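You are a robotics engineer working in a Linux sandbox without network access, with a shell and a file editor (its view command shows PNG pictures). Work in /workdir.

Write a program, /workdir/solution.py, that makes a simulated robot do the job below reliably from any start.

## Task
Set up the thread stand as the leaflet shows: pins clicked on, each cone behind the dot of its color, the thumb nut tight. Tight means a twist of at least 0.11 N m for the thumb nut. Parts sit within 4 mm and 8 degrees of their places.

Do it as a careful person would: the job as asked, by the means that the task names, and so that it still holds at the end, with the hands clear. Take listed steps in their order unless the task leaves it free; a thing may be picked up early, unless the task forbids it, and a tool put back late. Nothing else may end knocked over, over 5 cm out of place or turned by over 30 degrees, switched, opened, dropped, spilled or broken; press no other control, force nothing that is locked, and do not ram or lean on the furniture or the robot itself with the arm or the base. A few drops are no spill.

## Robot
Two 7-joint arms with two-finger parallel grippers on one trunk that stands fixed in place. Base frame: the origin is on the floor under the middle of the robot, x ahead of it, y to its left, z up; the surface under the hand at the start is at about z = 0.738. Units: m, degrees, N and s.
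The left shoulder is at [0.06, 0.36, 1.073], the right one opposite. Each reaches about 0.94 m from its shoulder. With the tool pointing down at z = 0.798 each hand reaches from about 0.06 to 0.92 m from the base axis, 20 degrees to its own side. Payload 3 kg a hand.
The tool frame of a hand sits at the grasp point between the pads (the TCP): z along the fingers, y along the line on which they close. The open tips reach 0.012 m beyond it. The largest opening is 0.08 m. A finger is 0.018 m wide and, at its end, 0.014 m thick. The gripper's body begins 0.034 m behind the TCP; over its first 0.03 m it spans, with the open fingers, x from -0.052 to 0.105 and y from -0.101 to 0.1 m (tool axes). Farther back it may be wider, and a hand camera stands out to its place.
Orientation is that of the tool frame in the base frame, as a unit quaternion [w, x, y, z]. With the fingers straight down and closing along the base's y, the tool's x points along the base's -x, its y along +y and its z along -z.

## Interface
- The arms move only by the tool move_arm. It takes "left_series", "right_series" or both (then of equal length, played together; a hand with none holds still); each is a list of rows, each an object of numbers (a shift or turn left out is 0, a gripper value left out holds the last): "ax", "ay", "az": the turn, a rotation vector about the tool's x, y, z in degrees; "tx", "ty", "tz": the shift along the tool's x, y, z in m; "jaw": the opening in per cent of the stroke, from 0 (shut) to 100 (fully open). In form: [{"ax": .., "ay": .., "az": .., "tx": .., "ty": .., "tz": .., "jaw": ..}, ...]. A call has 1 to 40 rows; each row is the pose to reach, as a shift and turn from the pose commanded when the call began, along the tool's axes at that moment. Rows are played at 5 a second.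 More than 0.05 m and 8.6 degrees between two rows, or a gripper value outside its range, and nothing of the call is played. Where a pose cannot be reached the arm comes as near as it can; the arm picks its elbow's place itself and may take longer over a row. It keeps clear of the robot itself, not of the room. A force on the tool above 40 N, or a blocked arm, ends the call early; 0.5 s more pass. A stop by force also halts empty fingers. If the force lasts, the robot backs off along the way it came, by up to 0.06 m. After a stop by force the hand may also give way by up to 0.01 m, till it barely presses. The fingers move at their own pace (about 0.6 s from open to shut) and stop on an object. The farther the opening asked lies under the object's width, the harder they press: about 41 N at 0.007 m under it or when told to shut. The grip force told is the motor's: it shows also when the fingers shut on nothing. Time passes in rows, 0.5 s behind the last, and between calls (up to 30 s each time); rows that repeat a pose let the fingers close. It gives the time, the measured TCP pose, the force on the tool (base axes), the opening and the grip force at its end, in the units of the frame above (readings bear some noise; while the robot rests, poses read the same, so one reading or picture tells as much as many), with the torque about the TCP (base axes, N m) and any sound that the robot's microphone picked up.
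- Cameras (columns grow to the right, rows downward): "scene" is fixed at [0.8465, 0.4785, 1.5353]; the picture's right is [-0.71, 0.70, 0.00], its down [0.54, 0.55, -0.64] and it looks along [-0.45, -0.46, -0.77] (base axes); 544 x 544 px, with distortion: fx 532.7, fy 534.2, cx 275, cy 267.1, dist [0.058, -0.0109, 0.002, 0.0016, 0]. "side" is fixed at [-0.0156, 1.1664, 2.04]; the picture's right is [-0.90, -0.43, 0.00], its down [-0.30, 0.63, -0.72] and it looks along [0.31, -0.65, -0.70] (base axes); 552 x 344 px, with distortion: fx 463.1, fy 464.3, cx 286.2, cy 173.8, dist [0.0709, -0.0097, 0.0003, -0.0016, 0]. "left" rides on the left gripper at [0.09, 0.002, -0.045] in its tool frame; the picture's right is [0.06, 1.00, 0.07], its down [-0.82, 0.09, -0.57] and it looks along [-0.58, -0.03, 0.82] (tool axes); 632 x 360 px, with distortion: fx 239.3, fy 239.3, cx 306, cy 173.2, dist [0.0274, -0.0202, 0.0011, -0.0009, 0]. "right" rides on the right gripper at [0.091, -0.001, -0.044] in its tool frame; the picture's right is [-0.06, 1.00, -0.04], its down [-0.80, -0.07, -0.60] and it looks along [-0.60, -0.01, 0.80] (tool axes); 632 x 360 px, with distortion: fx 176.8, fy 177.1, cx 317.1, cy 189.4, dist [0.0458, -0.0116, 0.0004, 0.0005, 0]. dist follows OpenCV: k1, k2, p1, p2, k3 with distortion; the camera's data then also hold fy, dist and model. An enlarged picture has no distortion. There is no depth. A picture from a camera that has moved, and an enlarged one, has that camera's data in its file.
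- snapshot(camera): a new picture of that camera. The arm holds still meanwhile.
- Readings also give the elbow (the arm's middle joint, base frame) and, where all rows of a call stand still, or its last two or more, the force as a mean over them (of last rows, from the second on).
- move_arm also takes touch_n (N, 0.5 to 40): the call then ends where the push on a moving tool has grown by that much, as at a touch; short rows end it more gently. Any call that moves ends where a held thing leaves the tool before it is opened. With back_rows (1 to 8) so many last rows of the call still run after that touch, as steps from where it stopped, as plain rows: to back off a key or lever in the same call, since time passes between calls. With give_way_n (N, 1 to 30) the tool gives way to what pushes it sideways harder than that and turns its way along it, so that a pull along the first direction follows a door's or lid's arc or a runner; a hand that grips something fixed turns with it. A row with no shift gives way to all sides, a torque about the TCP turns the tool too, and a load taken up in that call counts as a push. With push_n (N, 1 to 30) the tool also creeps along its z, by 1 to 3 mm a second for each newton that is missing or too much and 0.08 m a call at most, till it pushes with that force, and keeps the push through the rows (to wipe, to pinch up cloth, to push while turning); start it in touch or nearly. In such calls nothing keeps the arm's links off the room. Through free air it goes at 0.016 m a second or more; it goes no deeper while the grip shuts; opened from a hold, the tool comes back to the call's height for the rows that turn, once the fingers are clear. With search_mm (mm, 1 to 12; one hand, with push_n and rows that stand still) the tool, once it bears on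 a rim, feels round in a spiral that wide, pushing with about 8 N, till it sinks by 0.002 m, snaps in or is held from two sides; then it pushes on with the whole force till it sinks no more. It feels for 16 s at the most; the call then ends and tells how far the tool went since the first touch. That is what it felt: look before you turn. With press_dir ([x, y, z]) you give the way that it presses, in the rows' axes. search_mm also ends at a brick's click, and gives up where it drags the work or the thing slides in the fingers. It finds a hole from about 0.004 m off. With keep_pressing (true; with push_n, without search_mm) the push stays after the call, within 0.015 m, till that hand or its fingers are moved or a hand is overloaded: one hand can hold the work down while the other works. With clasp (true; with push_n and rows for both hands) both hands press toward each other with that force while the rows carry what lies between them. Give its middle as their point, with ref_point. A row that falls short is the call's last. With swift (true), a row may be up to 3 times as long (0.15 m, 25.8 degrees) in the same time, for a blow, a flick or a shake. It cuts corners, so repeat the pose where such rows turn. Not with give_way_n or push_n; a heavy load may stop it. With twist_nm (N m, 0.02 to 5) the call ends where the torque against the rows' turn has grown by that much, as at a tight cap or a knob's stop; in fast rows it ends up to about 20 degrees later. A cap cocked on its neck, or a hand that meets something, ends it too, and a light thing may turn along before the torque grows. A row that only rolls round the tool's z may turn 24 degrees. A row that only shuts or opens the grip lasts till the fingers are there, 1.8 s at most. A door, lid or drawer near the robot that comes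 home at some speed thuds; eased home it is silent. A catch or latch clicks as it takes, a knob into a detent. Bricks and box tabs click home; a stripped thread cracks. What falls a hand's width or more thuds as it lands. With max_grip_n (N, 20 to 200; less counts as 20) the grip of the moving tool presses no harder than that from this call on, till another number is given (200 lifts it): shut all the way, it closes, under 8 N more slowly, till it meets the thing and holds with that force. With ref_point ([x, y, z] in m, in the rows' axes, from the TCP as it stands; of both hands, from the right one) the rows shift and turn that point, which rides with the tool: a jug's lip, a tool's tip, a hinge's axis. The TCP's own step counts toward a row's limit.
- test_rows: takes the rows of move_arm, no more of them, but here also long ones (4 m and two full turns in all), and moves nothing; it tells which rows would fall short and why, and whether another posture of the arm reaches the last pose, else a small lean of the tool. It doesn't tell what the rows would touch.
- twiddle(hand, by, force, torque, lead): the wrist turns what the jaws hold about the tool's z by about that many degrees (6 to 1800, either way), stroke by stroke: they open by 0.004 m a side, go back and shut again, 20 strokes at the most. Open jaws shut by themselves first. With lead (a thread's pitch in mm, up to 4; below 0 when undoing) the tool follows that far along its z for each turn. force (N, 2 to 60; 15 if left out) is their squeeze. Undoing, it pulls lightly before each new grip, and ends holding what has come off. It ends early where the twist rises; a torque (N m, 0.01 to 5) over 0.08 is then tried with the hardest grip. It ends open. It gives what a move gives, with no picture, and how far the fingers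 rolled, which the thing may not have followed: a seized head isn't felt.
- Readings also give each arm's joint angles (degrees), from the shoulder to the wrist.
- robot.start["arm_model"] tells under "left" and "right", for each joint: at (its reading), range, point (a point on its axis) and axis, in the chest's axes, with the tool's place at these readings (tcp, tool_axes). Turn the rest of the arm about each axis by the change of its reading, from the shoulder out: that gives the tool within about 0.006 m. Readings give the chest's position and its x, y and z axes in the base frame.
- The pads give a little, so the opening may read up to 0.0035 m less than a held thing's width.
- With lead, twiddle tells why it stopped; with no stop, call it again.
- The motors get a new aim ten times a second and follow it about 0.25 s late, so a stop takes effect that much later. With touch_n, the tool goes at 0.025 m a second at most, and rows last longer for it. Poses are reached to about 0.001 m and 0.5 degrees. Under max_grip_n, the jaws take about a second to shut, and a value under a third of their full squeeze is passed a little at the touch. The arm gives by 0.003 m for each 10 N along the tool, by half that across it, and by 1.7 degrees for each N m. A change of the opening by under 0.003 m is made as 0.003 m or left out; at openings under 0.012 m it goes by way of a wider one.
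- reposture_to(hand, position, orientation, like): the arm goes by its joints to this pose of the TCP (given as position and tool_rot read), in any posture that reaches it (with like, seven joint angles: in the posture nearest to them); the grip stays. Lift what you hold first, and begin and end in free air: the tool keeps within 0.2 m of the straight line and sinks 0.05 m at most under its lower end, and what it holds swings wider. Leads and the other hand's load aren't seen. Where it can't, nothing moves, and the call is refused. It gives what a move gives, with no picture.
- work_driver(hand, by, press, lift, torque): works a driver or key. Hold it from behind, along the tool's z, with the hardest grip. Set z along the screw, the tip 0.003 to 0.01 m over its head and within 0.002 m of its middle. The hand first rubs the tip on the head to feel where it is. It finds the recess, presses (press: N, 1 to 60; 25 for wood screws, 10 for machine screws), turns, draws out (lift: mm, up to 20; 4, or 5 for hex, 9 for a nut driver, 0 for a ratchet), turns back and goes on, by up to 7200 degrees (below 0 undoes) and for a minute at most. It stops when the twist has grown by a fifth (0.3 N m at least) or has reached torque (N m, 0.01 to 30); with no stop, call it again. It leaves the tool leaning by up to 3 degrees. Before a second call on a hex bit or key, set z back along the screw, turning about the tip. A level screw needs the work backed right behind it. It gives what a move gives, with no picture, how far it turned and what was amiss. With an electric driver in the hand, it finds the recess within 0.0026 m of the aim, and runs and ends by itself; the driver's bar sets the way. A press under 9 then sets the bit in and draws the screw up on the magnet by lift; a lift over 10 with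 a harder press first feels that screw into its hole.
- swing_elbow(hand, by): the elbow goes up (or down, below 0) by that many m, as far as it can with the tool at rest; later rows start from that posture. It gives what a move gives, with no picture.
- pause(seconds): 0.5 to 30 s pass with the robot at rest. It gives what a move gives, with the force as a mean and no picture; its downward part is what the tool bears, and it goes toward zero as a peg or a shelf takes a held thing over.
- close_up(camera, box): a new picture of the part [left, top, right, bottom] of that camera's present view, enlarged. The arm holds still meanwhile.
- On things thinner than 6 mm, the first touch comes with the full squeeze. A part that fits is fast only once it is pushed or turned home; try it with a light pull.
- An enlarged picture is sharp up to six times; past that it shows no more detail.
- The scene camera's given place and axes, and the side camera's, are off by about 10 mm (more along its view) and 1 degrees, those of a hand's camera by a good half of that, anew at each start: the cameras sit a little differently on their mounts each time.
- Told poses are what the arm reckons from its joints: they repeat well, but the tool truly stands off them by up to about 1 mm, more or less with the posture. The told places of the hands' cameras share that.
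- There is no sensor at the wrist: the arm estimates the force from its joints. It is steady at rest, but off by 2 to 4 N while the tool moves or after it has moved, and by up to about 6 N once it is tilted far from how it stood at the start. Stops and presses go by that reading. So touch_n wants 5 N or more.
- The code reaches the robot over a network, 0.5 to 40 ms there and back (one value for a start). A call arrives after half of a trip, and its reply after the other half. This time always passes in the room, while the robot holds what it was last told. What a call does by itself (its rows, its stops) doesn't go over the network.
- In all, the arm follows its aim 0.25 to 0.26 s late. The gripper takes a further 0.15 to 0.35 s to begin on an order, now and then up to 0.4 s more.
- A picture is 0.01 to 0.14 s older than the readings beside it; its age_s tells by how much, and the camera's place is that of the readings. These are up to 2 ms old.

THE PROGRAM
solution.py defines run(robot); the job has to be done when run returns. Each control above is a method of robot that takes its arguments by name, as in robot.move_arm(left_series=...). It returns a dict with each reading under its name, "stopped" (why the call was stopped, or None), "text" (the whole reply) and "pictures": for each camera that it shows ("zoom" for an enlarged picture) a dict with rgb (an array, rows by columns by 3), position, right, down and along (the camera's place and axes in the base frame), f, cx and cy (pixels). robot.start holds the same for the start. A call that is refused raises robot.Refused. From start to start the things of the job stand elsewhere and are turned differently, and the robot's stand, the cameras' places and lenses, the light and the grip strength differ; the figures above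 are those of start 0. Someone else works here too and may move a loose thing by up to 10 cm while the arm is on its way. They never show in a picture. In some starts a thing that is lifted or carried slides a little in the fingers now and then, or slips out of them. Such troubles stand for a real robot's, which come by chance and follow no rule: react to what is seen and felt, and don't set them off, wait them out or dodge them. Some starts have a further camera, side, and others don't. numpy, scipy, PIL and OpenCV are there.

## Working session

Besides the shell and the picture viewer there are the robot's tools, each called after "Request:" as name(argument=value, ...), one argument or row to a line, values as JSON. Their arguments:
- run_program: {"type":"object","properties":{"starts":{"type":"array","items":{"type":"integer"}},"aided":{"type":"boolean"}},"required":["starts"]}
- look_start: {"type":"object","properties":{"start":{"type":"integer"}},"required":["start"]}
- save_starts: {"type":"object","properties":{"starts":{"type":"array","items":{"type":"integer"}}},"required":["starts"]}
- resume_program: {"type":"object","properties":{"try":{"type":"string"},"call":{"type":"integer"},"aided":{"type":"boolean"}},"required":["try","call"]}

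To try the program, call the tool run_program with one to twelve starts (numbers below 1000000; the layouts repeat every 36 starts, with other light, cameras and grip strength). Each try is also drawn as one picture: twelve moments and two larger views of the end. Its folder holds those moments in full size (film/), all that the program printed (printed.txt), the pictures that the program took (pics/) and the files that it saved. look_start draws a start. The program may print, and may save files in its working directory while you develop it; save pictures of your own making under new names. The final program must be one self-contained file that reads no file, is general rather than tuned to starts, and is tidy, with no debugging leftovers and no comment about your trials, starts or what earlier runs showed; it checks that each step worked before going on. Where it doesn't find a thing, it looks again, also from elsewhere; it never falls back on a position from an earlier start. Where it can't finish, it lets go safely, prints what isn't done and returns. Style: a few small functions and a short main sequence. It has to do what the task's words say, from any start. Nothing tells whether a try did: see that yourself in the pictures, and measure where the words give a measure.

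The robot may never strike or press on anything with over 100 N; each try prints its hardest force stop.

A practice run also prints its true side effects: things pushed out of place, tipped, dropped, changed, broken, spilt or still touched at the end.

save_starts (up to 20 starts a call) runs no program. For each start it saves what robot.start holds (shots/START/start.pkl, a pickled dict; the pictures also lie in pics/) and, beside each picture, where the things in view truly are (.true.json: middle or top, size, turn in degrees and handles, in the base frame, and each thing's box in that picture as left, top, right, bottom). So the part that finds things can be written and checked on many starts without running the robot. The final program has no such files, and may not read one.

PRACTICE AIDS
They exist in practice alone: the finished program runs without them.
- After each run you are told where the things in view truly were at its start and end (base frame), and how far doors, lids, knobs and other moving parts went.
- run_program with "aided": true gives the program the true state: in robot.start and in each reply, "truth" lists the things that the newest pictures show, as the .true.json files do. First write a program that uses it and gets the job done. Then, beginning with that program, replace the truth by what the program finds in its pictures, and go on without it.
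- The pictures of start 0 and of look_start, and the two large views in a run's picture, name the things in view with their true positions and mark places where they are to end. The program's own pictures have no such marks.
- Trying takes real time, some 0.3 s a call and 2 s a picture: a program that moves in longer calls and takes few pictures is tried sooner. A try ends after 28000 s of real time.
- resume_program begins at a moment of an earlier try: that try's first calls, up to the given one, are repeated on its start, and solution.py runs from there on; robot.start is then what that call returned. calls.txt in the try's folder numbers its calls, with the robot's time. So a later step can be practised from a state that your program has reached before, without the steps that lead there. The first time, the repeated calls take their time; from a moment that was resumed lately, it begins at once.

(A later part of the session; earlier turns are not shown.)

```bash
cd /workdir/src; cat p3_arm.py p6_plan.py p7_job.py
```

```text
# ---------------------------------------------------------------- the arms

ELBOW, WRIST = 3, 4
STRETCHED = 29      # the elbow's angle when the arm is straight


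def camera_pose(picture):
    return frame([picture[axis] for axis in ('right', 'down', 'along')], picture['position'])


def between(poses, step):
    """The poses after the first, filled up to steps that are short enough for a row."""
    path = []
    for a, b in zip(poses, poses[1:]):
        change = inv(a) @ b
        count = int(max(norm(change[:3, 3]) / step, norm(rotvec(change)) / 7.5)) + 1
        shares = np.arange(1, count + 1)[:, None] / count
        path += list(a @ pose(shares * change[:3, 3], shares * rotvec(change)))
    return path


class Arm:
    """One arm: its readings, its reach, its moves and its camera."""

    def __init__(self, robot, side):
        start, model = robot.start, robot.start['arm_model'][side]
        self.robot, self.side, lens = robot, side, start['pictures'][side]
        self.focal, self.centre = lens['f'], np.r_[lens['cx'], lens['cy']]
        self.size = np.array(lens['rgb'].shape[1::-1])
        self.rest, self.limits = np.array(model['at']), np.transpose(model['range'])
        self.axes, self.pivots = np.array(model['axis']), 1000 * np.array(model['point'])
        self.chest = frame(start['chest axes'], start['chest position'])
        self.tcp = frame(model['tool_axes'], model['tcp'])
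        self.shoulder = apply(self.chest, self.pivots[0])
        self.home = pose(self.shoulder + [340, 0, 220]) @ DOWN
        self.load, self.grip, self.snaps = None, None, 0
        self.read(start)
        self.mount = self.told_mount = inv(self.T) @ camera_pose(lens)

    def read(self, reply):
        w, *xyz = reply[self.side + '_tool_rot']
        self.T = frame(Rotation.from_quat([*xyz, w]).as_matrix().T, reply[self.side + '_position'])
        self.joints = np.array(reply[self.side + '_joint angles'])
        self.force = np.array(reply[self.side + '_contact_force'])
        self.opening = 1000 * reply[self.side + '_opening']
        self.snaps += 'snap' in reply['text']
        if self.load:
            self.load.T = self.T @ inv(self.grip)
        return reply

    def chain(self, joints):
        """For rows of joint angles: the tool's poses, the joints' axes and their pivots."""
        T, axes, pivots = np.tile(self.chest, (len(joints), 1, 1)), [], []
        for axis, pivot, turn in zip(self.axes, self.pivots, (joints - self.rest).T):
            T = T @ pose(pivot, turn[:, None] * axis)
            axes.append(T[:, :3, :3] @ axis)
            pivots.append(T[:, :3, 3])
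            T = T @ pose(-pivot)
        return T @ self.tcp, np.stack(axes, 1), np.stack(pivots, 1)

    def solve(self, goals):
        """Joint angles for each pose, and how awkward they are (inf: out of reach)."""
        goals, (low, high) = np.array(goals), self.limits
        joints, centre = np.tile(self.rest, (len(goals), 1)), (low[6] + high[6]) / 2
        for turn in range(40):
            T, axes, pivots = self.chain(joints)
            miss = np.c_[(goals - T)[:, :3, 3] / 5, rotvec(goals @ inv(T))]
            if abs(miss).max() < .05:
                break
            J = np.concatenate([np.radians(np.cross(axes, T[:, None, :3, 3] - pivots)) / 5, axes], 2)
            J[:, :6] *= turn > 0
            step = (J @ np.linalg.solve(J.swapaxes(1, 2) @ J + .002 * np.eye(6), miss[..., None]))[..., 0]
            joints += step / np.maximum(abs(step[:, :6]).max(1, keepdims=True) / 15, 1)
            joints[:, 6] = centre + wrap(joints[:, 6] - centre)
            joints[:, :6] = np.clip(joints, low + 6, high - 6)[:, :6]
            joints[:, 3] = np.maximum(joints[:, 3], STRETCHED)
        room = np.minimum(np.minimum(joints - low, high - joints).min(1), joints[:, 3] - STRETCHED + 6)
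        other_hand = norm(pivots - (self.home[:3, 3] + 80 * Z) * [1, -1, 1], axis=2).min(1)
        fine = (norm(miss, axis=1) < .2) & (room > 5) & (other_hand > 280)
        return joints, np.where(fine, 30 / np.maximum(room, 5), np.inf)

    def series(self, path):
        """The argument of move_arm that leads along these poses."""
        changes = inv(self.T) @ np.array(path)
        turns = rotvec(changes)
        for before, turn in zip(turns, turns[1:]):
            if norm(turn - before) > 180:
                turn -= 360 * unit(turn)
        rows = np.c_[changes[:, :3, 3] / 1000, turns].tolist()
        return {self.side + '_series': [dict(zip(('tx', 'ty', 'tz', 'ax', 'ay', 'az'), row)) for row in rows]}

    def can_follow(self, poses):
        return 'fall short' not in self.robot.test_rows(**self.series(poses))['text']

    def move(self, *poses, step=35, **options):
        """Goes straight from pose to pose; tells whether nothing stopped it."""
        path = between([self.T, *poses], step) + [poses[-1]] * 2
        for k in range(0, len(path), 23):
            if self.read(self.robot.move_arm(**self.series(path[k:k + 23]), **options))['stopped']:
                return False
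        return True

    def take_posture(self, joints):
        goal = self.chain(joints[None])[0][0]
        x, y, z, w = Rotation.from_matrix(goal[:3, :3]).as_quat().tolist()
        self.read(self.robot.reposture_to(hand=self.side, position=(goal[:3, 3] / 1000).tolist(),
                                          orientation=[w, x, y, z], like=joints.tolist()))

    def unwind(self):
        """Goes home by the joints, in short stages, from high enough for the dip of that way."""
        home = self.solve([self.home])[0][0]
        heights = self.chain(np.linspace(self.joints, home))[0][:, 2, 3]
        self.move(raised(self.T, heights[0] - heights.min()))
        for joints in np.linspace(self.joints, home, 7)[1:]:
            self.take_posture(joints)

    def drift(self, joint):
        """How far the joint stands from its place in the planned posture."""
        now, planned = self.chain(np.r_[[self.joints], self.solve([self.T])[0]])[2][:, joint]
        return now - planned

    def raise_elbow(self):
        drift = self.drift(ELBOW)
        if norm(drift) > 60 and drift[2] < 0:
            log('elbow', self.side, self.joints.round(), drift.round(), self.T[:3, 3].round())
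            self.read(self.robot.swing_elbow(hand=self.side, by=.3))
            log('swung', self.joints.round())

    def press(self, force):
        down = (-self.T[2, :3]).tolist()
        self.read(self.robot.move_arm(**self.series([self.T] * 5), push_n=force, press_dir=down))

    def twiddle(self, by, torque):
        """Turns a nut; tells whether it took that torque."""
        reply = self.robot.twiddle(hand=self.side, by=by, force=20, torque=torque, lead=by / abs(by))
        return 'rose to the torque' in (self.read(reply)['stopped'] or '')

    def jaws(self, opening):
        self.read(self.robot.move_arm(**{self.side + '_series': [{'jaw': float(opening / .8)}]}))

    def picture(self, aim, half):
        """An enlarged picture; its middle and half height are given as tangents of the view angle."""
        half = self.size * np.clip(self.focal * half / self.size[1], 1 / 12, 1 / 2)
        middle = np.clip(self.focal * np.array(aim) + self.centre, half, self.size - half)
        reply = self.robot.close_up(camera=self.side, box=np.r_[middle - half, middle + half].tolist())
        self.T = camera_pose(reply['pictures']['zoom']) @ inv(self.told_mount)
        return View(reply['pictures']['zoom'], self.T @ self.mount, (self.T, hand(round(self.opening))[:7]))

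    def look(self, points):
        """A picture that takes in these points."""
        seen = apply(inv(self.T @ self.mount), points)
        seen = np.clip(seen[:, :2] / seen[:, 2:].clip(1), -self.centre / self.focal, self.centre / self.focal)
        return self.picture((seen.min(0) + seen.max(0)) / 2, (np.ptp(seen, axis=0) / [3.5, 2]).max() + .05)

    def look_around(self):
        return [self.picture(aim, .315) for aim in product((-.55, .55), (-.31, .31))]


# ---------------------------------------------------------------- choosing a grip

Plan = namedtuple('Plan', 'cost thing arm grip opening seat spin', defaults=(None, None))
LEANS = (0, 15, -15, 30, -30, 45, -45, -52, 55, -60, 72, -72, 85, -85,
         97, -97, 110, -110, 125, -125, 135, -135, 150, -150)       # of the fingers against a thing's axis
HOVER = 55


def cheapest(plans):
    return min(filter(None, plans), key=lambda plan: plan.cost, default=None)


def first(plans):
    return next(filter(None, plans), None)


def lowest(shape, poses):
    return (poses[:, 2, :3] @ rings(shape, 16).reshape(-1, 3).T).min(1) + poses[:, 2, 3]


def spins(kind):
    return pose(turn=np.arange(0, 360, 360 / kind.turns)[:, None] * Z)


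def effort(bench, arm, poses, opening, cloud, lift):
    """How awkward it is to bring the open hand down to each pose from that far above (inf: impossible)."""
    shape, free, cost = hand(opening), np.zeros(len(poses)), np.full(len(poses), np.inf)
    for k in np.flatnonzero((lowest(shape, poses) > bench.floor - 4) & (lowest(shape[6:], poses) > bench.floor + 3)):
        free[k] = clearance(shape, poses[k], cloud)
    able = np.flatnonzero(free > 1.5)
    if len(able):
        joints, strain = arm.solve(np.r_[poses[able], raised(poses[able], lift)])
        _, axes, pivots = arm.chain(joints)
        strain = strain.reshape(2, -1).max(0)
        for k, worst, axis, elbow, wrist in zip(able, strain, axes[:, 5], pivots[:, ELBOW], pivots[:, WRIST]):
            forearm = wrist + np.array([55 * axis, -55 * axis, (elbow - wrist) / 3])
            if forearm[:, 2].min() > bench.floor + 75 and cdist(forearm, cloud).min() > 80:
                cost[k] = worst + 15 / free[k]
    across = (abs(poses[:, 1, 3] - arm.shoulder[1]) - 400).clip(0)
    return cost + across / 100 + 2.5 * abs(poses[:, 2, 0]) + 20 * abs(poses[:, 2, 1])


def grips(bench, thing, cloud, steepest=180):
    """The ways to pick the thing up, as plans without a seat; those that have failed come dearer."""
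    kind, arms = thing.kind, sorted(bench.workers, key=lambda arm: norm(arm.shoulder - thing.middle))
    if arm := bench.carrier(thing):
        yield Plan(0, thing, arm, arm.grip, round(arm.opening) + 9)
        return
    leans = [lean for lean in LEANS if abs(lean) <= steepest]
    for lean, (x, z, width, cost), arm in product(leans, kind.grips, arms):
        plain = pose([x, 0, z]) @ DOWN @ pose(turn=lean * Y)
        poses = thing.T @ spins(kind) @ plain
        rise = (thing.corners[:, 2].min() + 1.5 - lowest(hand(width + 11)[:6], poses)).clip(0)
        poses[:, 2, 3] += rise
        poses, cost = poses[rise < 12], cost + rise[rise < 12] / 5 + 6 * (kind is BAR and lean < -20)
        for tried, T in bench.failures:
            cost += 6 * (arm is tried) * (norm(poses - T, axis=(1, 2)) < 5) * (poses[:, :3, 0] @ T[:3, 0] > .9)
        for opening, dearer in ((width + 11, 0), (width + 6, 4)):
            if len(poses) and clearance(hand(opening), plain, kind.skin) > 2:
                total = cost + dearer + effort(bench, arm, poses, opening, cloud, HOVER)
                if total.min() < np.inf:
                    yield Plan(total.min(), thing, arm, inv(thing.T) @ poses[total.argmin()], opening)
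                    break


def plan_move(bench, thing, seats, cloud, ways=None):
    """An easy way to bring the thing to one of the seats in one grip, or None."""
    plans, turns = [], spins(thing.kind)
    for way in grips(bench, thing, cloud, 60) if ways is None else ways:
        poses = np.concatenate([raised(seat.T, seat.drop) @ turns @ way.grip for seat in seats])
        cost = way.cost + effort(bench, way.arm, poses, way.opening, cloud, seats[0].entry + 25)
        if seats[0].under is bench.base or thing.T[2, 2] < .9:
            cost[poses[:, 2, 0] > .75] = np.inf       # the hand would hide the seat from its camera
        if thing.kind is NUT and seats[0].mast:
            cost[poses[:, 2, 2] > -.995] = np.inf     # the wrist turns it about the tool's own axis
        if cost.min() < np.inf:
            seat, turn = divmod(cost.argmin(), len(turns))
            plans.append(way._replace(cost=cost.min(), seat=seats[seat], spin=turns[turn]))
        if cost.min() < 4 + len(plans) / 2:
            break
    return cheapest(plans)


def free_spots(bench, thing, tilt):
    """Unlike places on the mat where the thing can rest at that tilt, the roomiest first."""
    kind, rest = thing.kind, resting(thing.kind, tilt)
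    places = np.mgrid[-360:361:20, -200:201:20, :360:15 if tilt or kind is BAR else 360].reshape(3, -1).T
    poses = raised(bench.base.T, -PLATE) @ pose(places * (X + Y), places * Z) @ rest
    marks = kind.skin[::len(kind.skin) // 20]
    prints = marks @ poses[:, :2, :3].swapaxes(1, 2) + poses[:, None, :2, 3]
    apart = KDTree(np.r_[bench.cloud(thing), bench.blocked][:, :2]).query(prints, distance_upper_bound=80)[0]
    inside = -(prints @ bench.mat.equations[:, :2].T + bench.mat.equations[:, 2]).max(2)
    room = np.minimum(apart, inside + 35).min(1).clip(0, 80)
    traits, chosen = np.c_[places[:, :2] * (.6 if tilt else 1), 70 * poses[:, :2, 1]], []
    for k in np.argsort(norm(places[:, :2], axis=1) / 10 - room):
        if room[k] > 18 and (norm(traits[chosen] - traits[k], axis=1) > 45).all():
            chosen.append(k)
            yield Seat(kind, Thing(kind, poses[k]))


def plan_relay(bench, thing, seats, later):
    """A way to set the thing down where it can be taken on to a seat, past the `later` obstacles; or None.

    It is stood up if that can be done; else it is laid so that it can be mounted or stood up next.
    """
    cloud, stands = bench.cloud(thing), list(islice(free_spots(bench, thing, 0), 60))
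    options = [(stands, seats, 75)]
    if thing.T[2, 2] < .9:
        lairs = list(islice(free_spots(bench, thing, thing.kind.rests[-1]), 150))
        options = [(stands, seats, 60), (lairs, seats, 180), (lairs, stands[::5], 180)]
    for spots, goals, steepest in options:
        ways, plans = sorted(grips(bench, thing, cloud, steepest), key=lambda way: way.cost)[:16], []
        for spot in spots:
            there = len(plans) < 4 and plan_move(bench, thing, [spot], cloud, ways)
            if there and (onward := plan_move(bench, spot.under, goals, later)):
                plans.append(there._replace(cost=there.cost + onward.cost))
        if plans:
            return cheapest(plans)
    return None


def later_cloud(bench, kind, seats):
    """What will be in the way when the turn of these seats has come."""
    filled = list(takewhile(lambda seat: seat.kind is not kind, bench.seats))
    filled += [seat for seat in bench.seats if seat.kind is kind and seat not in seats]
    left = [thing for thing in bench.known() if thing.kind not in {kind, *(seat.kind for seat in filled)}]
    return obstacles(filled + left)


# ---------------------------------------------------------------- handling a part

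NUDGES = [(0, 0), (1.3, 0), (-1.3, 0), (0, 1.3), (0, -1.3), (2.6, 0), (-2.6, 0)]     # across and along the jaws
< truncated lines 291-320 >
...poses[-1])[:3, 3], arm.force)
    return (arm.T - poses[-1])[2, 3]


def edge_on(thing, view):
    """Whether it is the bar, seen so flat that any line in the picture fits its outline."""
    return thing.kind is BAR and abs((inv(thing.T) @ view.camera)[2, 3] - BAR.middle[2]) < 18


def check_grip(bench, arm):
    """Sees how the load sits in the fingers, where it may have slid or swung; tells whether it was seen."""
    thing, bodies, snug = arm.load, bench.bodies(arm.load), (.7, .7, .7, .5, 1.5, .5)
    view = arm.look(np.r_[thing.corners, thing.corners - 12 * Z])
    if arm.opening < 3:
        raise Trouble(f'the {thing.kind.name} slipped out of the fingers')
    expected = Thing(thing.kind, arm.T @ inv(arm.grip))
    ranks = {expected: fit(expected, [view], bodies, snug, .4, arm.T)}
    for sunk, swung, margin in SLIDES:
        guess = Thing(thing.kind, raised(arm.T @ pose(turn=swung * Y), -sunk) @ inv(arm.grip))
        fit(guess, [view], bodies, (4, .5, 4, .5, 8, .5), 1, arm.T)
        if fit(guess, [view], bodies, snug, .4, arm.T) > max(ranks[expected] + margin, .5) and not edge_on(guess, view):
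            ranks[guess] = guess.support - margin / 3
    best = max(ranks, key=ranks.get)
    log('grip', [round(best.support, 2), round(expected.support, 2)], (inv(arm.T) @ best.T @ arm.grip)[:3, 3], rotvec(inv(arm.T) @ best.T @ arm.grip), arm.opening)
    if best.support > SEEN / 2:
        thing.T, arm.grip = best.T, inv(best.T) @ arm.T
    if norm(rotvec(inv(expected.T) @ best.T)) > 22:
        raise Trouble(f'the {thing.kind.name} has swung in the fingers')
    return best.support > .75 * SEEN


def square_to_block(bench, mast, views):
    """Plans on the mast turned toward the middle of its play, as it wedges in its block at the end of it."""
    block = Thing(BLOCK, mast.T)
    if fit(block, views, bench.bodies(*bench.all(BLOCK)), (1, 1, 1, .3, .3, 4)) > SEEN:
        mast.T = mast.T @ pose(turn=rotvec(inv(mast.T) @ block.T) * Z * .6)


def take(bench, plan):
    """Picks the thing up, if it still is where it was."""
    arm, thing = plan.arm, plan.thing
    arm.jaws(plan.opening)
    before, views = thing.T, approach(bench, arm, thing.T @ plan.grip, HOVER, thing)
    seen = refit(bench, thing, views[1:]) and refit(bench, thing, views, .8, .4)
    log('sight', round(thing.support, 2), apply(thing.T - before, thing.kind.middle), rotvec(thing.T @ inv(before)), 'over floor', round(thing.corners[:, 2].min() - bench.floor, 1))
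    if not seen or norm(apply(thing.T - before, thing.kind.middle)) > 5:
        thing.T = None
        raise Trouble(f'the {thing.kind.name} has been moved')
    if thing.kind in MASTS:
        square_to_block(bench, thing, views)
    goal = thing.T @ plan.grip
    if lower(arm, goal @ pose(15 * goal[2, :3] * (X + Z)), goal) > 8:
        raise Trouble(f'the hand met something at the {thing.kind.name}')
    arm.jaws(0)
    if arm.opening < max(plan.opening - 15, 3):
        raise Trouble(f'the fingers missed the {thing.kind.name}')
    arm.load, arm.grip, thing.seat = thing, inv(thing.T) @ arm.T, None
    if not arm.move(raised(arm.T, HOVER), step=5, touch_n=13):
        arm.jaws(0)
        if arm.opening > 3:
            lower(arm, goal)
            let_go(arm, plan.opening)
        raise Trouble(f'the {thing.kind.name} did not come up')
    check_grip(bench, arm)


def click(arm, seat):
    """Presses the held pin down, harder and harder while it bears; tells whether it was heard to snap on."""
    for force in (8, 15, 24, 30):
        if not arm.snaps:
            arm.press(force)
            log('press', force, (arm.load.T - seat.T)[2, 3].round(1), arm.snaps)
        if not arm.snaps and arm.load.T[2, 3] < seat.T[2, 3] - 8:
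            return False
    if not arm.snaps:
        arm.move(raised(arm.T, -1.7))
    arm.press(2)
    return arm.snaps > 0


def pin_lean(bench, seat, views):
    """How far aside the tip of this seat's pin stands; a pin has some play on its stud."""
    pin = min(bench.all(PIN), key=lambda pin: norm(pin.seat.at - seat.at))
    pin.T = pin.seat.T
    seen = fit(pin, views, bench.bodies(pin), (1.5, 1.5, .3, 2, 2, 1), .4) > SEEN
    log('lean', round(pin.support, 2), apply(pin.T - pin.seat.T, 80 * Z))
    return apply(pin.T - pin.seat.T, 80 * Z) * (X + Y) * seen


def insert(bench, plan, views):
    """Lowers the load onto its seat, feeling round for it if need be; tells whether it went on."""
    arm, seat = plan.arm, plan.seat
    arm.snaps, mounting = 0, seat.under is bench.base
    sideways, rim = np.array([unit(np.cross(arm.T[:3, 1], Z)), arm.T[:3, 1]]), 9
    aside = pose(pin_lean(bench, seat, views)) if mounting and seat.kind is HOLDER else pose()
    for nudge in pose(NUDGES @ sideways):
        if not check_grip(bench, arm) and mounting:
            break
        goal = nudge @ seat.T @ plan.spin @ arm.grip
        lower(arm, aside @ raised(goal, seat.entry + 6))
        left = lower(arm, aside @ raised(goal, .7 * seat.entry + 4), raised(goal, seat.drop))
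        if mounting and seat.kind is PIN:
            rim = max(rim, min(left, 13))
            if left < rim - 1.7 and click(arm, seat):
                return True
        elif left < (6 if mounting else 13):
            return True
        arm.move(aside @ raised(goal, max(seat.entry, left) + 12), step=8)
    return False


def tighten(bench, plan):
    """Turns the held nut down its thread until it bears on the bar and takes the twist."""
    arm, nut, seat = plan.arm, plan.thing, plan.seat
    arm.press(5)
    arm.load, nut.seat, hold = None, seat, arm.T[2, 3] - nut.T[2, 3]
    centre = arm.T[:2, 3]
    for torque in (.3, .3, .3, .3, .25, .25, .2, .2, .2, .2):
        firm = arm.twiddle(720, torque) and arm.twiddle(90, .2)
        seen = fit(nut, [arm.look(nut.corners)], bench.bodies(nut), (.5, .5, 2, .5, .5, .5), .4) > SEEN
        log('nut', round(nut.support, 2), (nut.T - seat.T)[:3, 3], arm.T[:2, 3] - centre, arm.joints[6])
        if not seen:
            raise Trouble('the thumb nut has come off')
        if firm and nut.T[2, 3] < seat.T[2, 3] + 1:
            bench.tight = True
            return
        if firm:
            arm.twiddle(-300, torque)
        arm.move(pose([*centre, nut.T[2, 3] + hold], rotvec(upright(arm.T @ DOWN))) @ DOWN)
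    raise Trouble('the thumb nut does not get tight')


def let_go(arm, opening):
    arm.load = None
    arm.jaws(opening)
    arm.move(raised(arm.T, 75), step=15)


def follow_mast(bench, arm, mast, views):
    """Fits the mast, also in views from both sides, as the bar may hide it; tells whether it was seen."""
    over, views = arm.T, list(views)
    for side in pose(np.outer((40, -40), bench.base.T[:3, 1])) @ over:
        if clearance(hand(round(arm.opening)), side, bench.cloud(arm.load)) > 15 and arm.move(side, step=20):
            views.append(arm.look(mast.corners))
    arm.move(over, step=20)
    return fit(mast, views, bench.bodies(mast), (1, 1, 1, .3, .3, 1.5), .4) > .75 * SEEN


def put(bench, plan):
    """Brings the load to its seat, lets go and looks whether it sits there."""
    arm, thing, seat = plan.arm, plan.thing, plan.seat
    goal, target, mounting = seat.T @ plan.spin @ arm.grip, seat.mast or seat.under, seat.under is bench.base
    views = []
    if mounting and thing.kind in MASTS and goal[2, 0] < -.6:       # leaning this far, the camera looks past the seat
        views = [arm.look(target.corners) for _ in tour(bench, arm, viewpoints(bench, arm, target.middle, 3, 30, .6))]
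    views += approach(bench, arm, goal, seat.entry + 25, target)
    if mounting and not (follow_mast(bench, arm, seat.mast, views) if seat.mast else follow_base(bench, views)):
        raise Trouble('the stand has been moved')
    if not insert(bench, plan, views):
        bench.blocked = np.r_[bench.blocked, obstacles([seat])]
        raise Trouble(f'the {thing.kind.name} does not go on')
    if thing.kind is NUT and seat.mast:
        tighten(bench, plan)
    let_go(arm, plan.opening)
    thing.T, thing.seat = seat.T, seat if mounting else None
    seen = refit(bench, thing, [arm.look(thing.corners)], 1 if mounting else 2.5, .5)
    log('sits', round(thing.support, 2), apply(inv(seat.T) @ thing.T, thing.kind.middle) - thing.kind.middle, rotvec(inv(seat.T) @ thing.T))
    if not seen or (mounting and not is_seated(thing, seat)):
        raise Trouble(f'the {thing.kind.name} is not where it was put')


# ---------------------------------------------------------------- the job

def seats_for(bench, thing):
    """The free seats that suit the thing; a cone's is behind the dot of its colour."""
    seats = [seat for seat in bench.seats if seat.kind is thing.kind]
    if thing.kind is CONE:
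        cones = [cone for cone in bench.all(CONE) if cone.colour is not None]
        unlike = cdist([cone.colour for cone in cones], [seat.colour for seat in seats], 'sqeuclidean')
        return [seats[linear_sum_assignment(unlike)[1][cones.index(thing)]]]
    return [seat for seat in seats if seat in (thing.seat, *bench.free_seats())]


def future(bench, thing):
    """The task of mounting the thing, as it will be when its turn comes."""
    seats = seats_for(bench, thing)
    return bench, thing, seats, later_cloud(bench, thing.kind, seats)


def plan_easiest(bench, things):
    """A move that mounts one of the things, or brings it to where it can be mounted from; or None."""
    tasks = [(bench, thing, seats_for(bench, thing), bench.cloud(thing)) for thing in things]
    plan = cheapest(plan_move(*task) for task in tasks)
    if plan and plan.cost < 14:
        return plan
    return cheapest([plan, first(plan_relay(*task) for task in tasks)])


def plan_room(bench, thing, parts):
    """A move that clears one of these parts away from beside the thing; or None."""
    def distance(part):
        return cdist(obstacles([part])[:, :2], obstacles([thing])[:, :2]).min()

    for part in sorted(parts, key=distance):
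        if distance(part) < 100 and not part.cleared and (plan := plan_relay(*future(bench, part))):
            part.cleared = True
            return plan
    return None


def next_moves(bench, kind):
    """Moves toward mounting this kind of part, the most pressing first; None for those that cannot be made.

    What is still held after a mishap is set down for a fresh grip; what would get shut in later is moved now.
    """
    held = [arm.load for arm in bench.arms if arm.load]
    loose = held or [thing for thing in bench.known() if thing.kind.grips and not thing.seat]
    due, others = [thing for thing in loose if thing.kind is kind], [thing for thing in loose if thing.kind is not kind]
    topmost = [part for part in bench.known(*bench.covered())
               if part.seat and part.kind not in (PIN, HOLDER) and not held]
    for thing in held or others:
        if held or not plan_move(*future(bench, thing)):
            yield plan_relay(*future(bench, thing)) or plan_room(bench, thing, topmost)
    full = later_cloud(bench, kind, [])
    yield plan_easiest(bench, [thing for thing in due if all(way.cost > 12 for way in grips(bench, thing, full))])
    yield plan_easiest(bench, due)
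    for thing in due:
        yield plan_room(bench, thing, others) or plan_room(bench, thing, topmost)


def back_off(bench, arm):
    """Lifts the hand off the work, with its load if it still has it."""
    arm.read(arm.robot.pause(seconds=.5))
    if arm.opening < 3:
        arm.load = None
    if not arm.load:
        arm.jaws(min(arm.opening + 6, 80))
    if arm.T[2, 3] < bench.ceiling:
        arm.move(raised(arm.T, 75), step=12)


def recover(bench):
    for arm in bench.arms:
        back_off(bench, arm)
    survey(bench)


def advance(bench):
    """Makes the next move, if any is left."""
    for seat in bench.free_seats()[:1]:
        if not (plan := first(next_moves(bench, seat.kind))):
            raise Trouble(f'the next {seat.kind.name} cannot be found or reached')
        log('PLAN', describe(bench, plan))
        bench.failures.append((plan.arm, plan.thing.T @ plan.grip))
        if not plan.arm.load:
            take(bench, plan)
        put(bench, plan)
        bench.failures.pop()


def assemble(bench):
    """Mounts all parts in the leaflet's order, taking up the work anew after each mishap."""
    mishaps = 0
    for _ in range(70):
        try:
            if mishaps:
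                recover(bench)
            advance(bench)
            if not bench.free_seats():
                return
            mishaps = 0
        except (Trouble, bench.robot.Refused) as trouble:
            mishaps += 1
            if mishaps > 8:
                raise
            print(f'{trouble}; looking again')
            log(halt(mishaps))
    raise Trouble('the parts do not stay in their places')


def straighten(bench):
    """Turns the bar, which the nut has dragged round within its play, along the base again."""
    bar, = bench.all(BAR)
    for _ in range(3):
        along = Thing(BAR, bench.base.T @ pose(bar.seat.at, -2 * Z))
        along.T[:3, 3] = bar.T[:3, 3]
        plan = cheapest(way for way in grips(bench, along, bench.cloud(bar), 15) if abs(way.grip[0, 3]) > 30)
        if not plan:
            break
        arm, goal = plan.arm, along.T @ plan.grip
        arm.jaws(70)
        travel(bench, arm, raised(goal, HOVER), goal)
        if lower(arm, goal) < 4:
            arm.jaws(13)
        let_go(arm, 50)
        seen = fit(along, [arm.look(bar.corners)], bench.bodies(bar), (2, 2, 1, .5, .5, 4)) > SEEN
        bar.T = along.T
        log('straight', round(along.support, 2), rotvec(inv(bench.base.T) @ bar.T))
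        if seen and abs(rotvec(inv(bench.base.T) @ bar.T)[2] + 2) < 2.5:
            return
    raise Trouble('the guide bar does not stay along the base')


def withdraw(bench):
    """Sets down what the hands still hold and takes them clear of the work."""
    for arm in sorted(bench.arms, key=lambda arm: arm.T[2, 3]):
        with suppress(Trouble, bench.robot.Refused):
            back_off(bench, arm)
            if thing := arm.load:
                tilts = {0, thing.kind.rests[-1]}
                spots = [spot for tilt in tilts for spot in islice(free_spots(bench, thing, tilt), 20)]
                if plan := plan_move(bench, thing, spots, bench.cloud(thing)):
                    put(bench, plan)
        with suppress(Trouble, bench.robot.Refused):
            travel(bench, arm, arm.home)


def report(bench):
    for seat in bench.free_seats():
        print(f'Not done: {seat.kind.name} not mounted')
    if not bench.tight:
        print('Not done: the thumb nut is not tight')


def run(robot):
    bench = Bench(robot)
    try:
        get_bearings(bench)
        assemble(bench)
        straighten(bench)
    except Exception as trouble:    # whatever went wrong, the hands have to let go and withdraw
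        print(f'Giving up: {trouble}')
    withdraw(bench)
    report(bench)
```

View /workdir/runs/037_start550336/film.png

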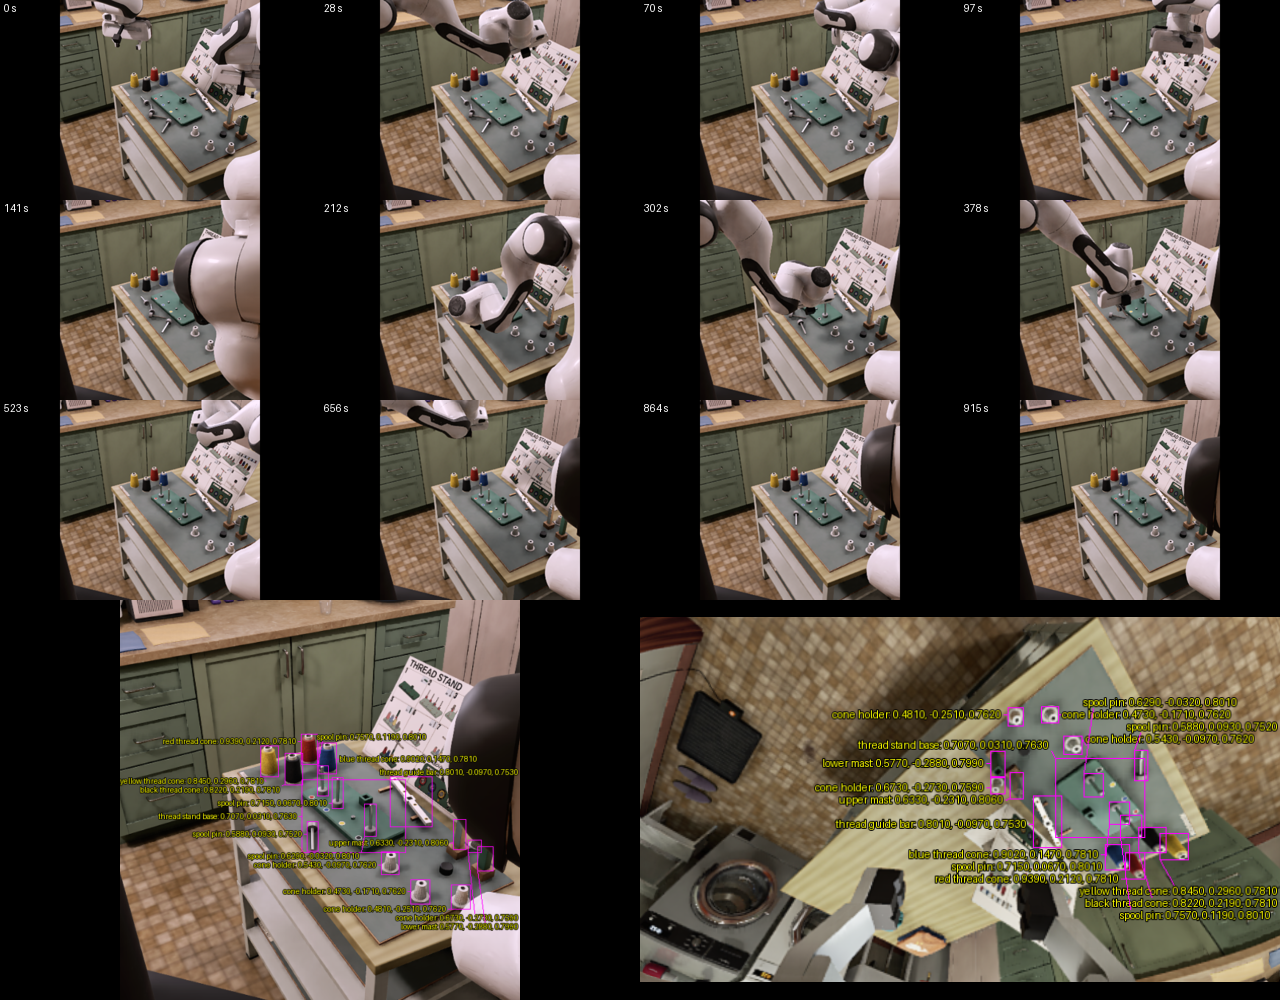

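```bash
cd /workdir/src; ls ../runs/037_start550336; cat wrap.py | head -60; cat ../runs/037_start550336/log.txt 2>/dev/null | cut -c1-260 | sed -n 1,140p
```

```text
calls.txt
film
film.png
log.txt
pics
printed.txt
scene_136.pkl
scene_168.pkl
scene_194.pkl
scene_225.pkl
scene_247.pkl
scene_273.pkl
scene_357.pkl
scene_433.pkl
scene_540.pkl
scene_619.pkl
solution.py
start.pkl
views.pkl


# ---- development wrapper
import builtins as _b, pickle as _pk, time as _t, traceback as _tb
cv2.setNumThreads(1)
np.set_printoptions(suppress=True, precision=1, linewidth=200)
_log = open('log.txt', 'w'); _now = [0, 0]; _VIEWS = open('views.pkl', 'wb'); _nv = [0]
def log(*a): _b.print(f'[{_now[0]:.0f}|c{_now[1]}|v{_nv[0]}]', ' '.join(' '.join(map(str, a)).replace('np.float64', '').replace('array', '').split()), file=_log, flush=True)
def print(*a): log('PRINT', *a); _b.print(*a)
class _Robot:
    def __init__(s, r): s._r = r; s.start = r.start; s.Refused = r.Refused; s.truth = r.start.get('truth')
    def __getattr__(s, n):
        def f(**k):
            r = getattr(s._r, n)(**k); _now[0] = r.get('time', _now[0]); _now[1] += 1
            if r.get('truth') is not None: s.truth = r['truth']
            e = [l for l in r['text'].split('\n') if l.startswith(('heard',))]
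            if r.get('stopped') or e: log(n, 'STOP' if r.get('stopped') else '', str(r.get('stopped') or '')[:160], e or '')
            if n == 'test_rows' and 'fall short' in r['text']: log('short', r['text'][-260:])
            if n == 'twiddle': log([l for l in r['text'].split('\n') if not l.startswith(('time', 'left', 'right', 'chest', 'stops so'))])
            return r
        return f
_pic = Arm.picture
def _picture(s, aim, half):
    v = _pic(s, aim, half); v.n = _nv[0]; _nv[0] += 1
    _pk.dump(dict(jpg=cv2.imencode('.jpg', v.rgb, [cv2.IMWRITE_JPEG_QUALITY, 98, cv2.IMWRITE_JPEG_SAMPLING_FACTOR, 0x111111])[1], lens=v.lens, camera=v.camera, own_hand=v.own_hand, side=s.side, time=_now[0], truth=s.robot.truth, opening=s.opening), _VIEWS); _VIEWS.flush()
    return v
Arm.picture = _picture
_halts = [0]
def halt(n):
    if n > HALTS: raise SystemError('too many troubles')
HALTS = 4
def describe(b, p):
    _pk.dump(dict(call=_now[1], floor=b.floor, things=[(t.kind.name, t.T, t.support) for t in b.things], seat=[b.seats.index(t.seat) if t.seat else None for t in b.things], colours=[t.colour for t in b.things + b.seats], mat=b.mat.points, supports=b.blocked, mounts={a.side: a.mount for a in b.workers}), open(f'scene_{_now[1]}.pkl', 'wb'))
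    a = np.degrees(np.arccos(np.clip(-p.grip[2, 2], -1, 1))) * np.sign(p.grip[2, 0])
    return f"{p.thing.kind.name} {p.thing.middle.round()} {p.arm.side} lean {a:.0f} grip {p.grip[:3, 3].round(1)} open {p.opening} cost {p.cost:.0f} -> {p.seat.at if p.seat.under is b.base else ('spot', p.seat.T[:3, 3].round())}"
_run = run
def run(robot):
    _pk.dump(robot.start, open('start.pkl', 'wb'))
    try: _run(_Robot(robot))
    except Exception: print(_tb.format_exc()[-400:])
    log('cpu', round(_t.process_time()))
[50|c41|v18] elbow left [-33. -40. 20. 119. 13. 99. -16.] [ 16. -109. -12.] [ 400. 360. 1294.]
[52|c42|v18] swung [-26. -38. 16. 120. 10. 98. -12.]
[121|c105|v50] elbow left [-32. -40. 20. 120. 12. 98. -15.] [ 15. -106. -11.] [ 400. 360. 1292.]
[122|c106|v50] swung [-22. -38. 14. 120. 8. 97. -10.]
[141|c122|v58] elbow right [-38. -41. 23. 119. 15. 100. -18.] [ 21. 128. -15.] [ 401. -359. 1294.]
[143|c123|v58] swung [ -8. -36. 5. 120. 3. 97. -4.]
[155|c136|v66] base 0.66 [707.3 31.9 761.2] [ -0. -0. -130.3]
[155|c136|v66] survey [('base', 0.0), ('leaflet', 0.74), ('block', 0.0), ('block', 0.0), ('pin', 0.54), ('holder', 0.74), ('cone', 0.82), ('pin', 0.54), ('holder', 0.72), ('cone', 0.8), ('pin', 0.52), ('holder', 0.7), ('cone', 0.78), ('pin', 0.5), ('holder', 0
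[155|c136|v66] PLAN pin [546. 34. 754.] right lean -52 grip [-8.8 -0. 61.1] open 19 cost 8 -> [ 99 -18 0]
[193|c140|v66] elbow left [-35. -41. 22. 120. 14. 99. -16.] [ 19. -116. -13.] [ 400. 359. 1293.]
[194|c141|v66] swung [-29. -39. 18. 120. 11. 98. -13.]
[201|c144|v66] joints [ 18. 25. 28. 122. -90. 43. -55.] [-4. 1. 5. -0. -1. 2. -0.] drift 0
[203|c147|v68] sight 0.66 [-0.1 0.9 -1.8] [-0.2 -1.9 -1.5] over floor -0.4
[207|c148|v68] lower [-0.1 -0.7 1. ] [-1.6 3.1 -1.3]
[212|c151|v69] grip [(0.74), (0.74)] [-0. 0.9 -0.2] [ 0. -0.5 -0.2] 7.2
[212|c152|v69] short right hand would fall short: row 11, 12, 13, 14, 15 (row 11: joint 5, 7 at its end (1 is at the shoulder); short by 0.009 m and 17.0 degrees; another posture of the arm reaches the last pose)
[212|c152|v69] reposture [ 22. 35. 25. 118. -99. 48. -45.]
[221|c155|v69] joints [ 16. 24. 8. 116. 80. 39. -123.] [ 4. -0. -5. -0. 2. 2. -0.] drift 1
[223|c158|v71] base 0.68 [706.9 31.9 761.2] [ 0.1 0. -130.2]
[223|c159|v72] grip [(0.71), (0.71)] [ 0.2 -0. -0. ] [-0.2 -0.5 0.3] 7.2
[226|c160|v72] lower [-0.1 0.4 0.6] [ 3.4 2.2 -3.1]
[228|c161|v72] move_arm STOP stopped in row 8 (right hand): the force on the tool changed by as much as was asked; the commanded pose now lies on the row's line, as far along as the tool go
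[228|c161|v72] lower [ 0.1 -0. 5.7] [ 2.7 2.7 -1.7]
[230|c162|v72] press 8 4.8 0
[231|c163|v72] press 15 3.9 0
[233|c164|v72] move_arm ['heard: snap']
[233|c164|v72] press 24 -0.1 1
[238|c168|v73] sits 0.83 [-0.1 -0.1 -0.1] [ 0. -0. 0.]
[238|c168|v73] PLAN pin [716. 197. 751.] left lean -97 grip [-7.4 0. 61. ] open 19 cost 14 -> ('spot', ([568., 69., 757.]))
[262|c173|v73] elbow left [-14. 42. 32. 92. -26. 54. 69.] [ 14. 66. -15.] [733. 212. 882.]
[263|c174|v73] swung [ 6. 37. 7. 93. -5. 50. 57.]
[263|c174|v73] joints [ 6. 37. 7. 93. -5. 50. 57.] [-2. 0. 2. -0. -2. 0. 1.] drift 2
[265|c177|v75] sight 0.76 [ 0.6 -0.5 -0.8] [ 0.4 -0.8 -1. ] over floor -1.7
[269|c178|v75] lower [-0.3 -0.4 0.3] [ 0.6 -0.4 1.5]
[274|c181|v76] grip [(0.84), (0.84)] [-0.1 -0.1 -0.7] [0. 0.2 0.2] 7.0
[281|c184|v76] elbow left [-12. 32. 47. 123. -38. 40. -84.] [ 51. 77. -24.] [518. 33. 851.]
[283|c185|v76] swung [ 30. 22. 6. 125. -5. 33. -106.]
[283|c185|v76] joints [ 30. 22. 6. 125. -5. 33. -106.] [ 7. -0. -7. 0. 5. -0. -3.] drift 5
[285|c189|v79] grip [(0.78), (0.78)] [ 0.7 -0. 0.1] [ 0. -3.1 -0. ] 7.0
[288|c190|v79] lower [-0.6 -0.2 0.4] [-0.2 -0.4 1.9]
[290|c191|v79] lower [ 0.4 -0.1 -0.2] [ 0.2 -0.8 1.9]
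[293|c194|v80] sits 0.84 [ 1.6 0.6 -0.5] [0.4 0.1 0. ]
[293|c194|v80] PLAN pin [536. 46. 751.] left lean -60 grip [-9.8 -0. 60.8] open 19 cost 9 -> [-33 -18 0]
[302|c197|v80] joints [ 60. 20. -19. 127. -53. 38. -59.] [ 28. 0. -29. 1. 9. -7. -5.] drift 8
[304|c200|v82] sight 0.76 [-0.1 0.1 -0. ] [-0.2 0.2 -0. ] over floor -1.5
[308|c201|v82] lower [ 0.1 -0.1 1. ] [0.2 0.7 1.6]
[313|c204|v83] grip [(0.81), (0.81)] [ 0.1 0.2 -0.5] [-0.1 -0.4 0.1] 7.0
[318|c206|v83] elbow left [-46. 82. 72. 109. -50. 14. -41.] [ 29. 176. -193.] [711. 78. 924.]
[321|c207|v83] swung [ -15. 38. 38. 106. 76. 28. -125.]
[321|c207|v83] joints [ -15. 38. 38. 106. 76. 28. -125.] [-4. 2. 5. 0. -3. -3. 1.] drift 1
[323|c210|v85] base 0.63 [706.9 31.3 760.5] [ 0.1 0. -130.2]
[323|c211|v86] grip [(0.7), (0.7)] [-0. 0. 0.1] [ 0. -0.6 -0. ] 7.0
[326|c212|v86] lower [-0. -0.2 0.2] [ 2. -1.8 1.7]
[328|c213|v86] move_arm STOP stopped in row 6 (left hand): the force on the tool changed by as much as was asked; the commanded pose now lies on the row's line, as far along as the tool got
[328|c213|v86] lower [-0.2 -0.1 8.9] [ 2.3 -1.3 2.5]
[329|c215|v87] grip [(0.73), (0.73)] [-0. -0.1 -0.1] [-0.1 0.1 0.2] 7.0
[332|c216|v87] lower [0.4 0.7 0.9] [ 1.7 -1.3 2.2]
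[334|c217|v87] move_arm STOP stopped in row 7 (left hand): the force on the tool changed by as much as was asked; the commanded pose now lies on the row's line, as far along as the tool got
[334|c217|v87] lower [ 0. -0.2 6. ] [ 2.1 -1.5 2.9]
[335|c218|v87] press 8 6.0 0
[337|c219|v87] press 15 5.5 0
[338|c220|v87] press 24 4.0 0
[340|c221|v87] move_arm ['heard: snap']
[340|c221|v87] press 30 0.7 1
[344|c225|v88] sits 0.75 [ 0.5 0.8 -0. ] [-0. 0. 0.]
[344|c225|v88] PLAN pin [660. 137. 753.] left lean -97 grip [-2.9 -0. 29.7] open 19 cost 16 -> ('spot', ([568., 68., 757.]))
[362|c228|v88] joints [ 38. 30. -18. 109. 13. 44. 33.] [ 25. 1. -26. -0. 18. 1. -12.] drift 19
[364|c231|v90] sight 0.76 [-0.1 0.9 -1.7] [0. 0.3 1.4] over floor -1.3
[368|c232|v90] lower [ 0.1 -0.6 -0.2] [ 0.6 -0.3 3. ]
[372|c235|v91] grip [(0.83), (0.83)] [-0.6 -0.9 -0.1] [0.1 0.8 0.2] 6.8999999999999995
[380|c238|v91] joints [ 16. 25. 16. 122. -11. 35. -105.] [-5. 1. 5. -0. -4. 0. 2.] drift 4
[381|c242|v94] grip [(0.83), (0.83)] [ 0.1 0.2 -0.3] [-0.1 -0.5 -0.5] 6.8999999999999995
[385|c243|v94] lower [-0.3 -0.6 0.1] [ 1.4 -0.1 0.5]
[386|c244|v94] lower [ 0.3 -0.3 0.1] [ 0.9 -0.2 0.4]
[390|c247|v95] sits 0.84 [ 1.1 0.3 -0.6] [-0.3 0.2 -0. ]
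[390|c247|v95] PLAN pin [536. 45. 751.] left lean -60 grip [-9.9 0. 60.8] open 19 cost 9 -> [-99 -18 0]
[398|c250|v95] joints [ 45. 19. -2. 126. -58. 43. -55.] [ 12. -0. -13. 1. 4. -3. -2.] drift 4
[400|c253|v97] sight 0.76 [0.7 0.5 0.3] [-0.1 0.1 -0. ] over floor -1.2
[404|c254|v97] lower [-0.2 -0.6 0.3] [0.2 0.2 1.1]
[408|c257|v98] grip [(0.8), (0.8)] [-0.2 0.5 -0.3] [ 0. -0.4 -0.1] 7.0
[413|c259|v98] elbow left [-44. 76. 72. 95. -13. 36. -81.] [ 7. 146. -130.] [756. 129. 924.]
[416|c260|v98] swung [ 2. 41. 8. 90. 69. 58. -122.]
[416|c260|v98] joints [ 2. 41. 8. 90. 69. 58. -122.] [ 11. -2. -15. -1. 9. 6. -3.] drift 5
[417|c263|v100] base 0.73 [706.8 31. 760.2] [ 0. 0. -130.3]
[417|c264|v101] grip [(0.76), (0.76)] [-0.2 0.1 0.3] [-0.1 -0.5 0.1] 7.0
[421|c265|v101] lower [0.1 0. 1. ] [ 2.4 -0.8 2.5]
[423|c266|v101] move_arm STOP stopped in row 8 (left hand): the force on the tool changed by as much as was asked; the commanded pose now lies on the row's line, as far along as the tool got
[423|c266|v101] lower [ 0.2 -0.2 6.3] [ 3.1 -1.5 1.7]
[424|c267|v101] press 8 6.3 0
[426|c268|v101] press 15 5.5 0
[428|c269|v101] move_arm ['heard: snap']
[428|c269|v101] press 24 0.8 1
[432|c273|v102] sits 0.82 [0.2 0.1 0.2] [-0. 0. 0.]
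[432|c273|v102] PLAN pin [605. 90. 753.] left lean -97 grip [-3.1 -0. 29.6] open 19 cost 18 -> ('spot', ([700., 192., 756.]))
[447|c276|v102] joints [ 43. 26. -18. 115. 10. 42. -65.] [ 26. 1. -27. -0. 17. 0. -12.] drift 18
[448|c279|v104] sight 0.78 [ 0.8 -0.7 -1.9] [-0.8 -0.3 1.5] over floor -1.5
[453|c280|v104] lower [ 0.5 -0.6 0.8] [ 1.5 -0.7 1.7]
[457|c283|v105] grip [(0.83), (0.83)] [-0.5 0.3 -0.9] [-0. 0.4 -0. ] 6.8
[461|c285|v105] joints [ 21. 33. -4. 106. 4. 42. -131.] [ 10. 0. -10. -0. 9. 0. -5.] drift 8
[462|c287|v106] move_arm STOP stopped in row 5 (left hand): the force on the tool passed its limit at 41 N (the readings are from after the stop); the commanded pose is now the measured one
[462|c287|v106] PRINT the hand was stopped over the pin; looking again
[462|c287|v106] None
[492|c310|v114] elbow right [-28. -39. 17. 120. 11. 98. -13.] [11. 97. -8.] [ 400. -360. 1293.]
[493|c311|v114] swung [-17. -37. 11. 120. 7. 96. -8.]
[530|c343|v130] elbow right [-41. -42. 25. 119. 16. 100. -20.] [ 25. 139. -19.] [ 400. -359. 1292.]
[531|c344|v130] swung [-18. -37. 11. 120. 7. 97. -8.]
[544|c357|v138] base 0.59 [707.4 31.9 761.2] [ -0. 0. -130.2]
[544|c357|v138] survey [('base', 0.0), ('leaflet', 0.72), ('block', 0.0), ('block', 0.0), ('pin', 0.68), ('holder', 0.72), ('cone', 0.77), ('pin', 0.75), ('holder', 0.69), ('cone', 0.63), ('pin', 0.64), ('holder', 0.72), ('cone', 0.79), ('pin', 0.78), ('holder
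[544|c357|v138] PLAN pin [ 783. 203. 1065.] left lean -98 grip [-3.2 -0. 29.6] open 16 cost 15 -> ('spot', ([700., 193., 757.]))
[558|c359|v138] joints [ -5. 35. 24. 106. -19. 44. -117.] [-16. 3. 17. -0. -15. 1. 9.] drift 14
[560|c361|v139] move_arm STOP stopped in row 6 (left hand): the force on the tool passed its limit at 49 N (the readings are from after the stop); the commanded pose is now the measured one
[560|c361|v139] PRINT the hand was stopped over the pin; looking again
[560|c361|v139] None
[571|c368|v139] elbow left [-25. -38. 16. 120. 10. 97. -11.] [ 9. -84. -7.] [ 400. 360. 1293.]
[573|c369|v139] swung [-11. -37. 7. 120. 4. 96. -4.]
[591|c385|v147] elbow right [-43. -43. 26. 120. 17. 100. -20.] [ 28. 145. -20.] [ 400. -359. 1292.]
[592|c386|v147] swung [-26. -39. 16. 120. 10. 97. -12.]
[622|c411|v159] elbow right [ -11. 39. 42. 81. -55. 43. -130.] [ 26. -61. -19.] [ 820. -105. 1076.]
[623|c412|v159] swung [ 2. 34. 23. 83. -40. 37. -136.]
[631|c419|v163] elbow right [-25. -38. 15. 120. 10. 98. -12.] [ 9. 86. -6.] [ 400. -360. 1293.]
[632|c420|v163] swung [-11. -36. 7. 120. 4. 97. -5.]
[644|c433|v171] base 0.61 [707.5 31.8 761.4] [ -0. 0. -130.3]
[644|c433|v171] survey [('base', 0.0), ('leaflet', 0.72), ('block', 0.0), ('block', 0.0), ('pin', 0.65), ('holder', 0.72), ('cone', 0.78), ('pin', 0.75), ('holder', 0.66), ('cone', 0.62), ('pin', 0.64), ('holder', 0.72), ('cone', 0.79), ('pin', 0.78), ('holder
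[644|c433|v171] PLAN pin [ 784. 203. 1066.] left lean -98 grip [-3.2 -0. 29.6] open 17 cost 15 -> ('spot', ([700., 193., 758.]))
[659|c435|v171] elbow left [ -18. 40. 38. 104. -32. 47. -109.] [ 23. 83. -22.] [674. 176. 852.]
[660|c436|v171] swung [ -3. 35. 21. 106. -16. 43. -119.]
[660|c436|v171] joints [ -3. 35. 21. 106. -16. 43. -119.] [-14. 2. 15. -0. -12. 1. 8.] drift 13
[662|c440|v174] grip [(0.19), (0.19)] [0.1 0. 0.2] [0. 0.2 0.3] 7.9
[664|c441|v174] move_arm STOP stopped in row 3 (left hand): the force on the tool passed its limit at 42 N (the readings are from after the stop); the commanded pose is now the measured one
[664|c441|v174] lower [ 1.9 -1. 31.3] [3.1 0.7 3.2]
[665|c442|v174] move_arm STOP stopped in row 3 (left hand): the force on the tool changed by as much as was asked; the commanded pose now lies on the row's line, as far along as the tool got
[665|c442|v174] lower [ 1.7 -1.8 32.1] [1.5 0.3 0.9]
[666|c444|v175] grip [(0.19), (0.19)] [0.2 0.1 0.3] [-0. -1.5 -0.2] 7.9
[668|c445|v175] move_arm STOP stopped in row 5 (left hand): the force on the tool changed by as much as was asked; the commanded pose now lies on the row's line, as far along as the tool got
[668|c445|v175] lower [ 0.2 -0.6 25.5] [0.5 0.9 1.3]
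[669|c446|v175] move_arm STOP stopped in row 3 (left hand): the force on the tool changed by as much as was asked; the commanded pose now lies on the row's line, as far along as the tool got
[669|c446|v175] lower [ 0.1 -0.4 31.4] [0.5 0.9 1.3]
[670|c448|v176] grip [(0.19), (0.19)] [ 0.1 -0.1 0.4] [-0. -0.4 -0. ] 7.9
[673|c449|v176] move_arm STOP stopped in row 5 (left hand): the force on the tool changed by as much as was asked; the commanded pose now lies on the row's line, as far along as the tool got
[673|c449|v176] lower [-1.1 -0.7 24.3] [0.9 0.9 1.2]
```

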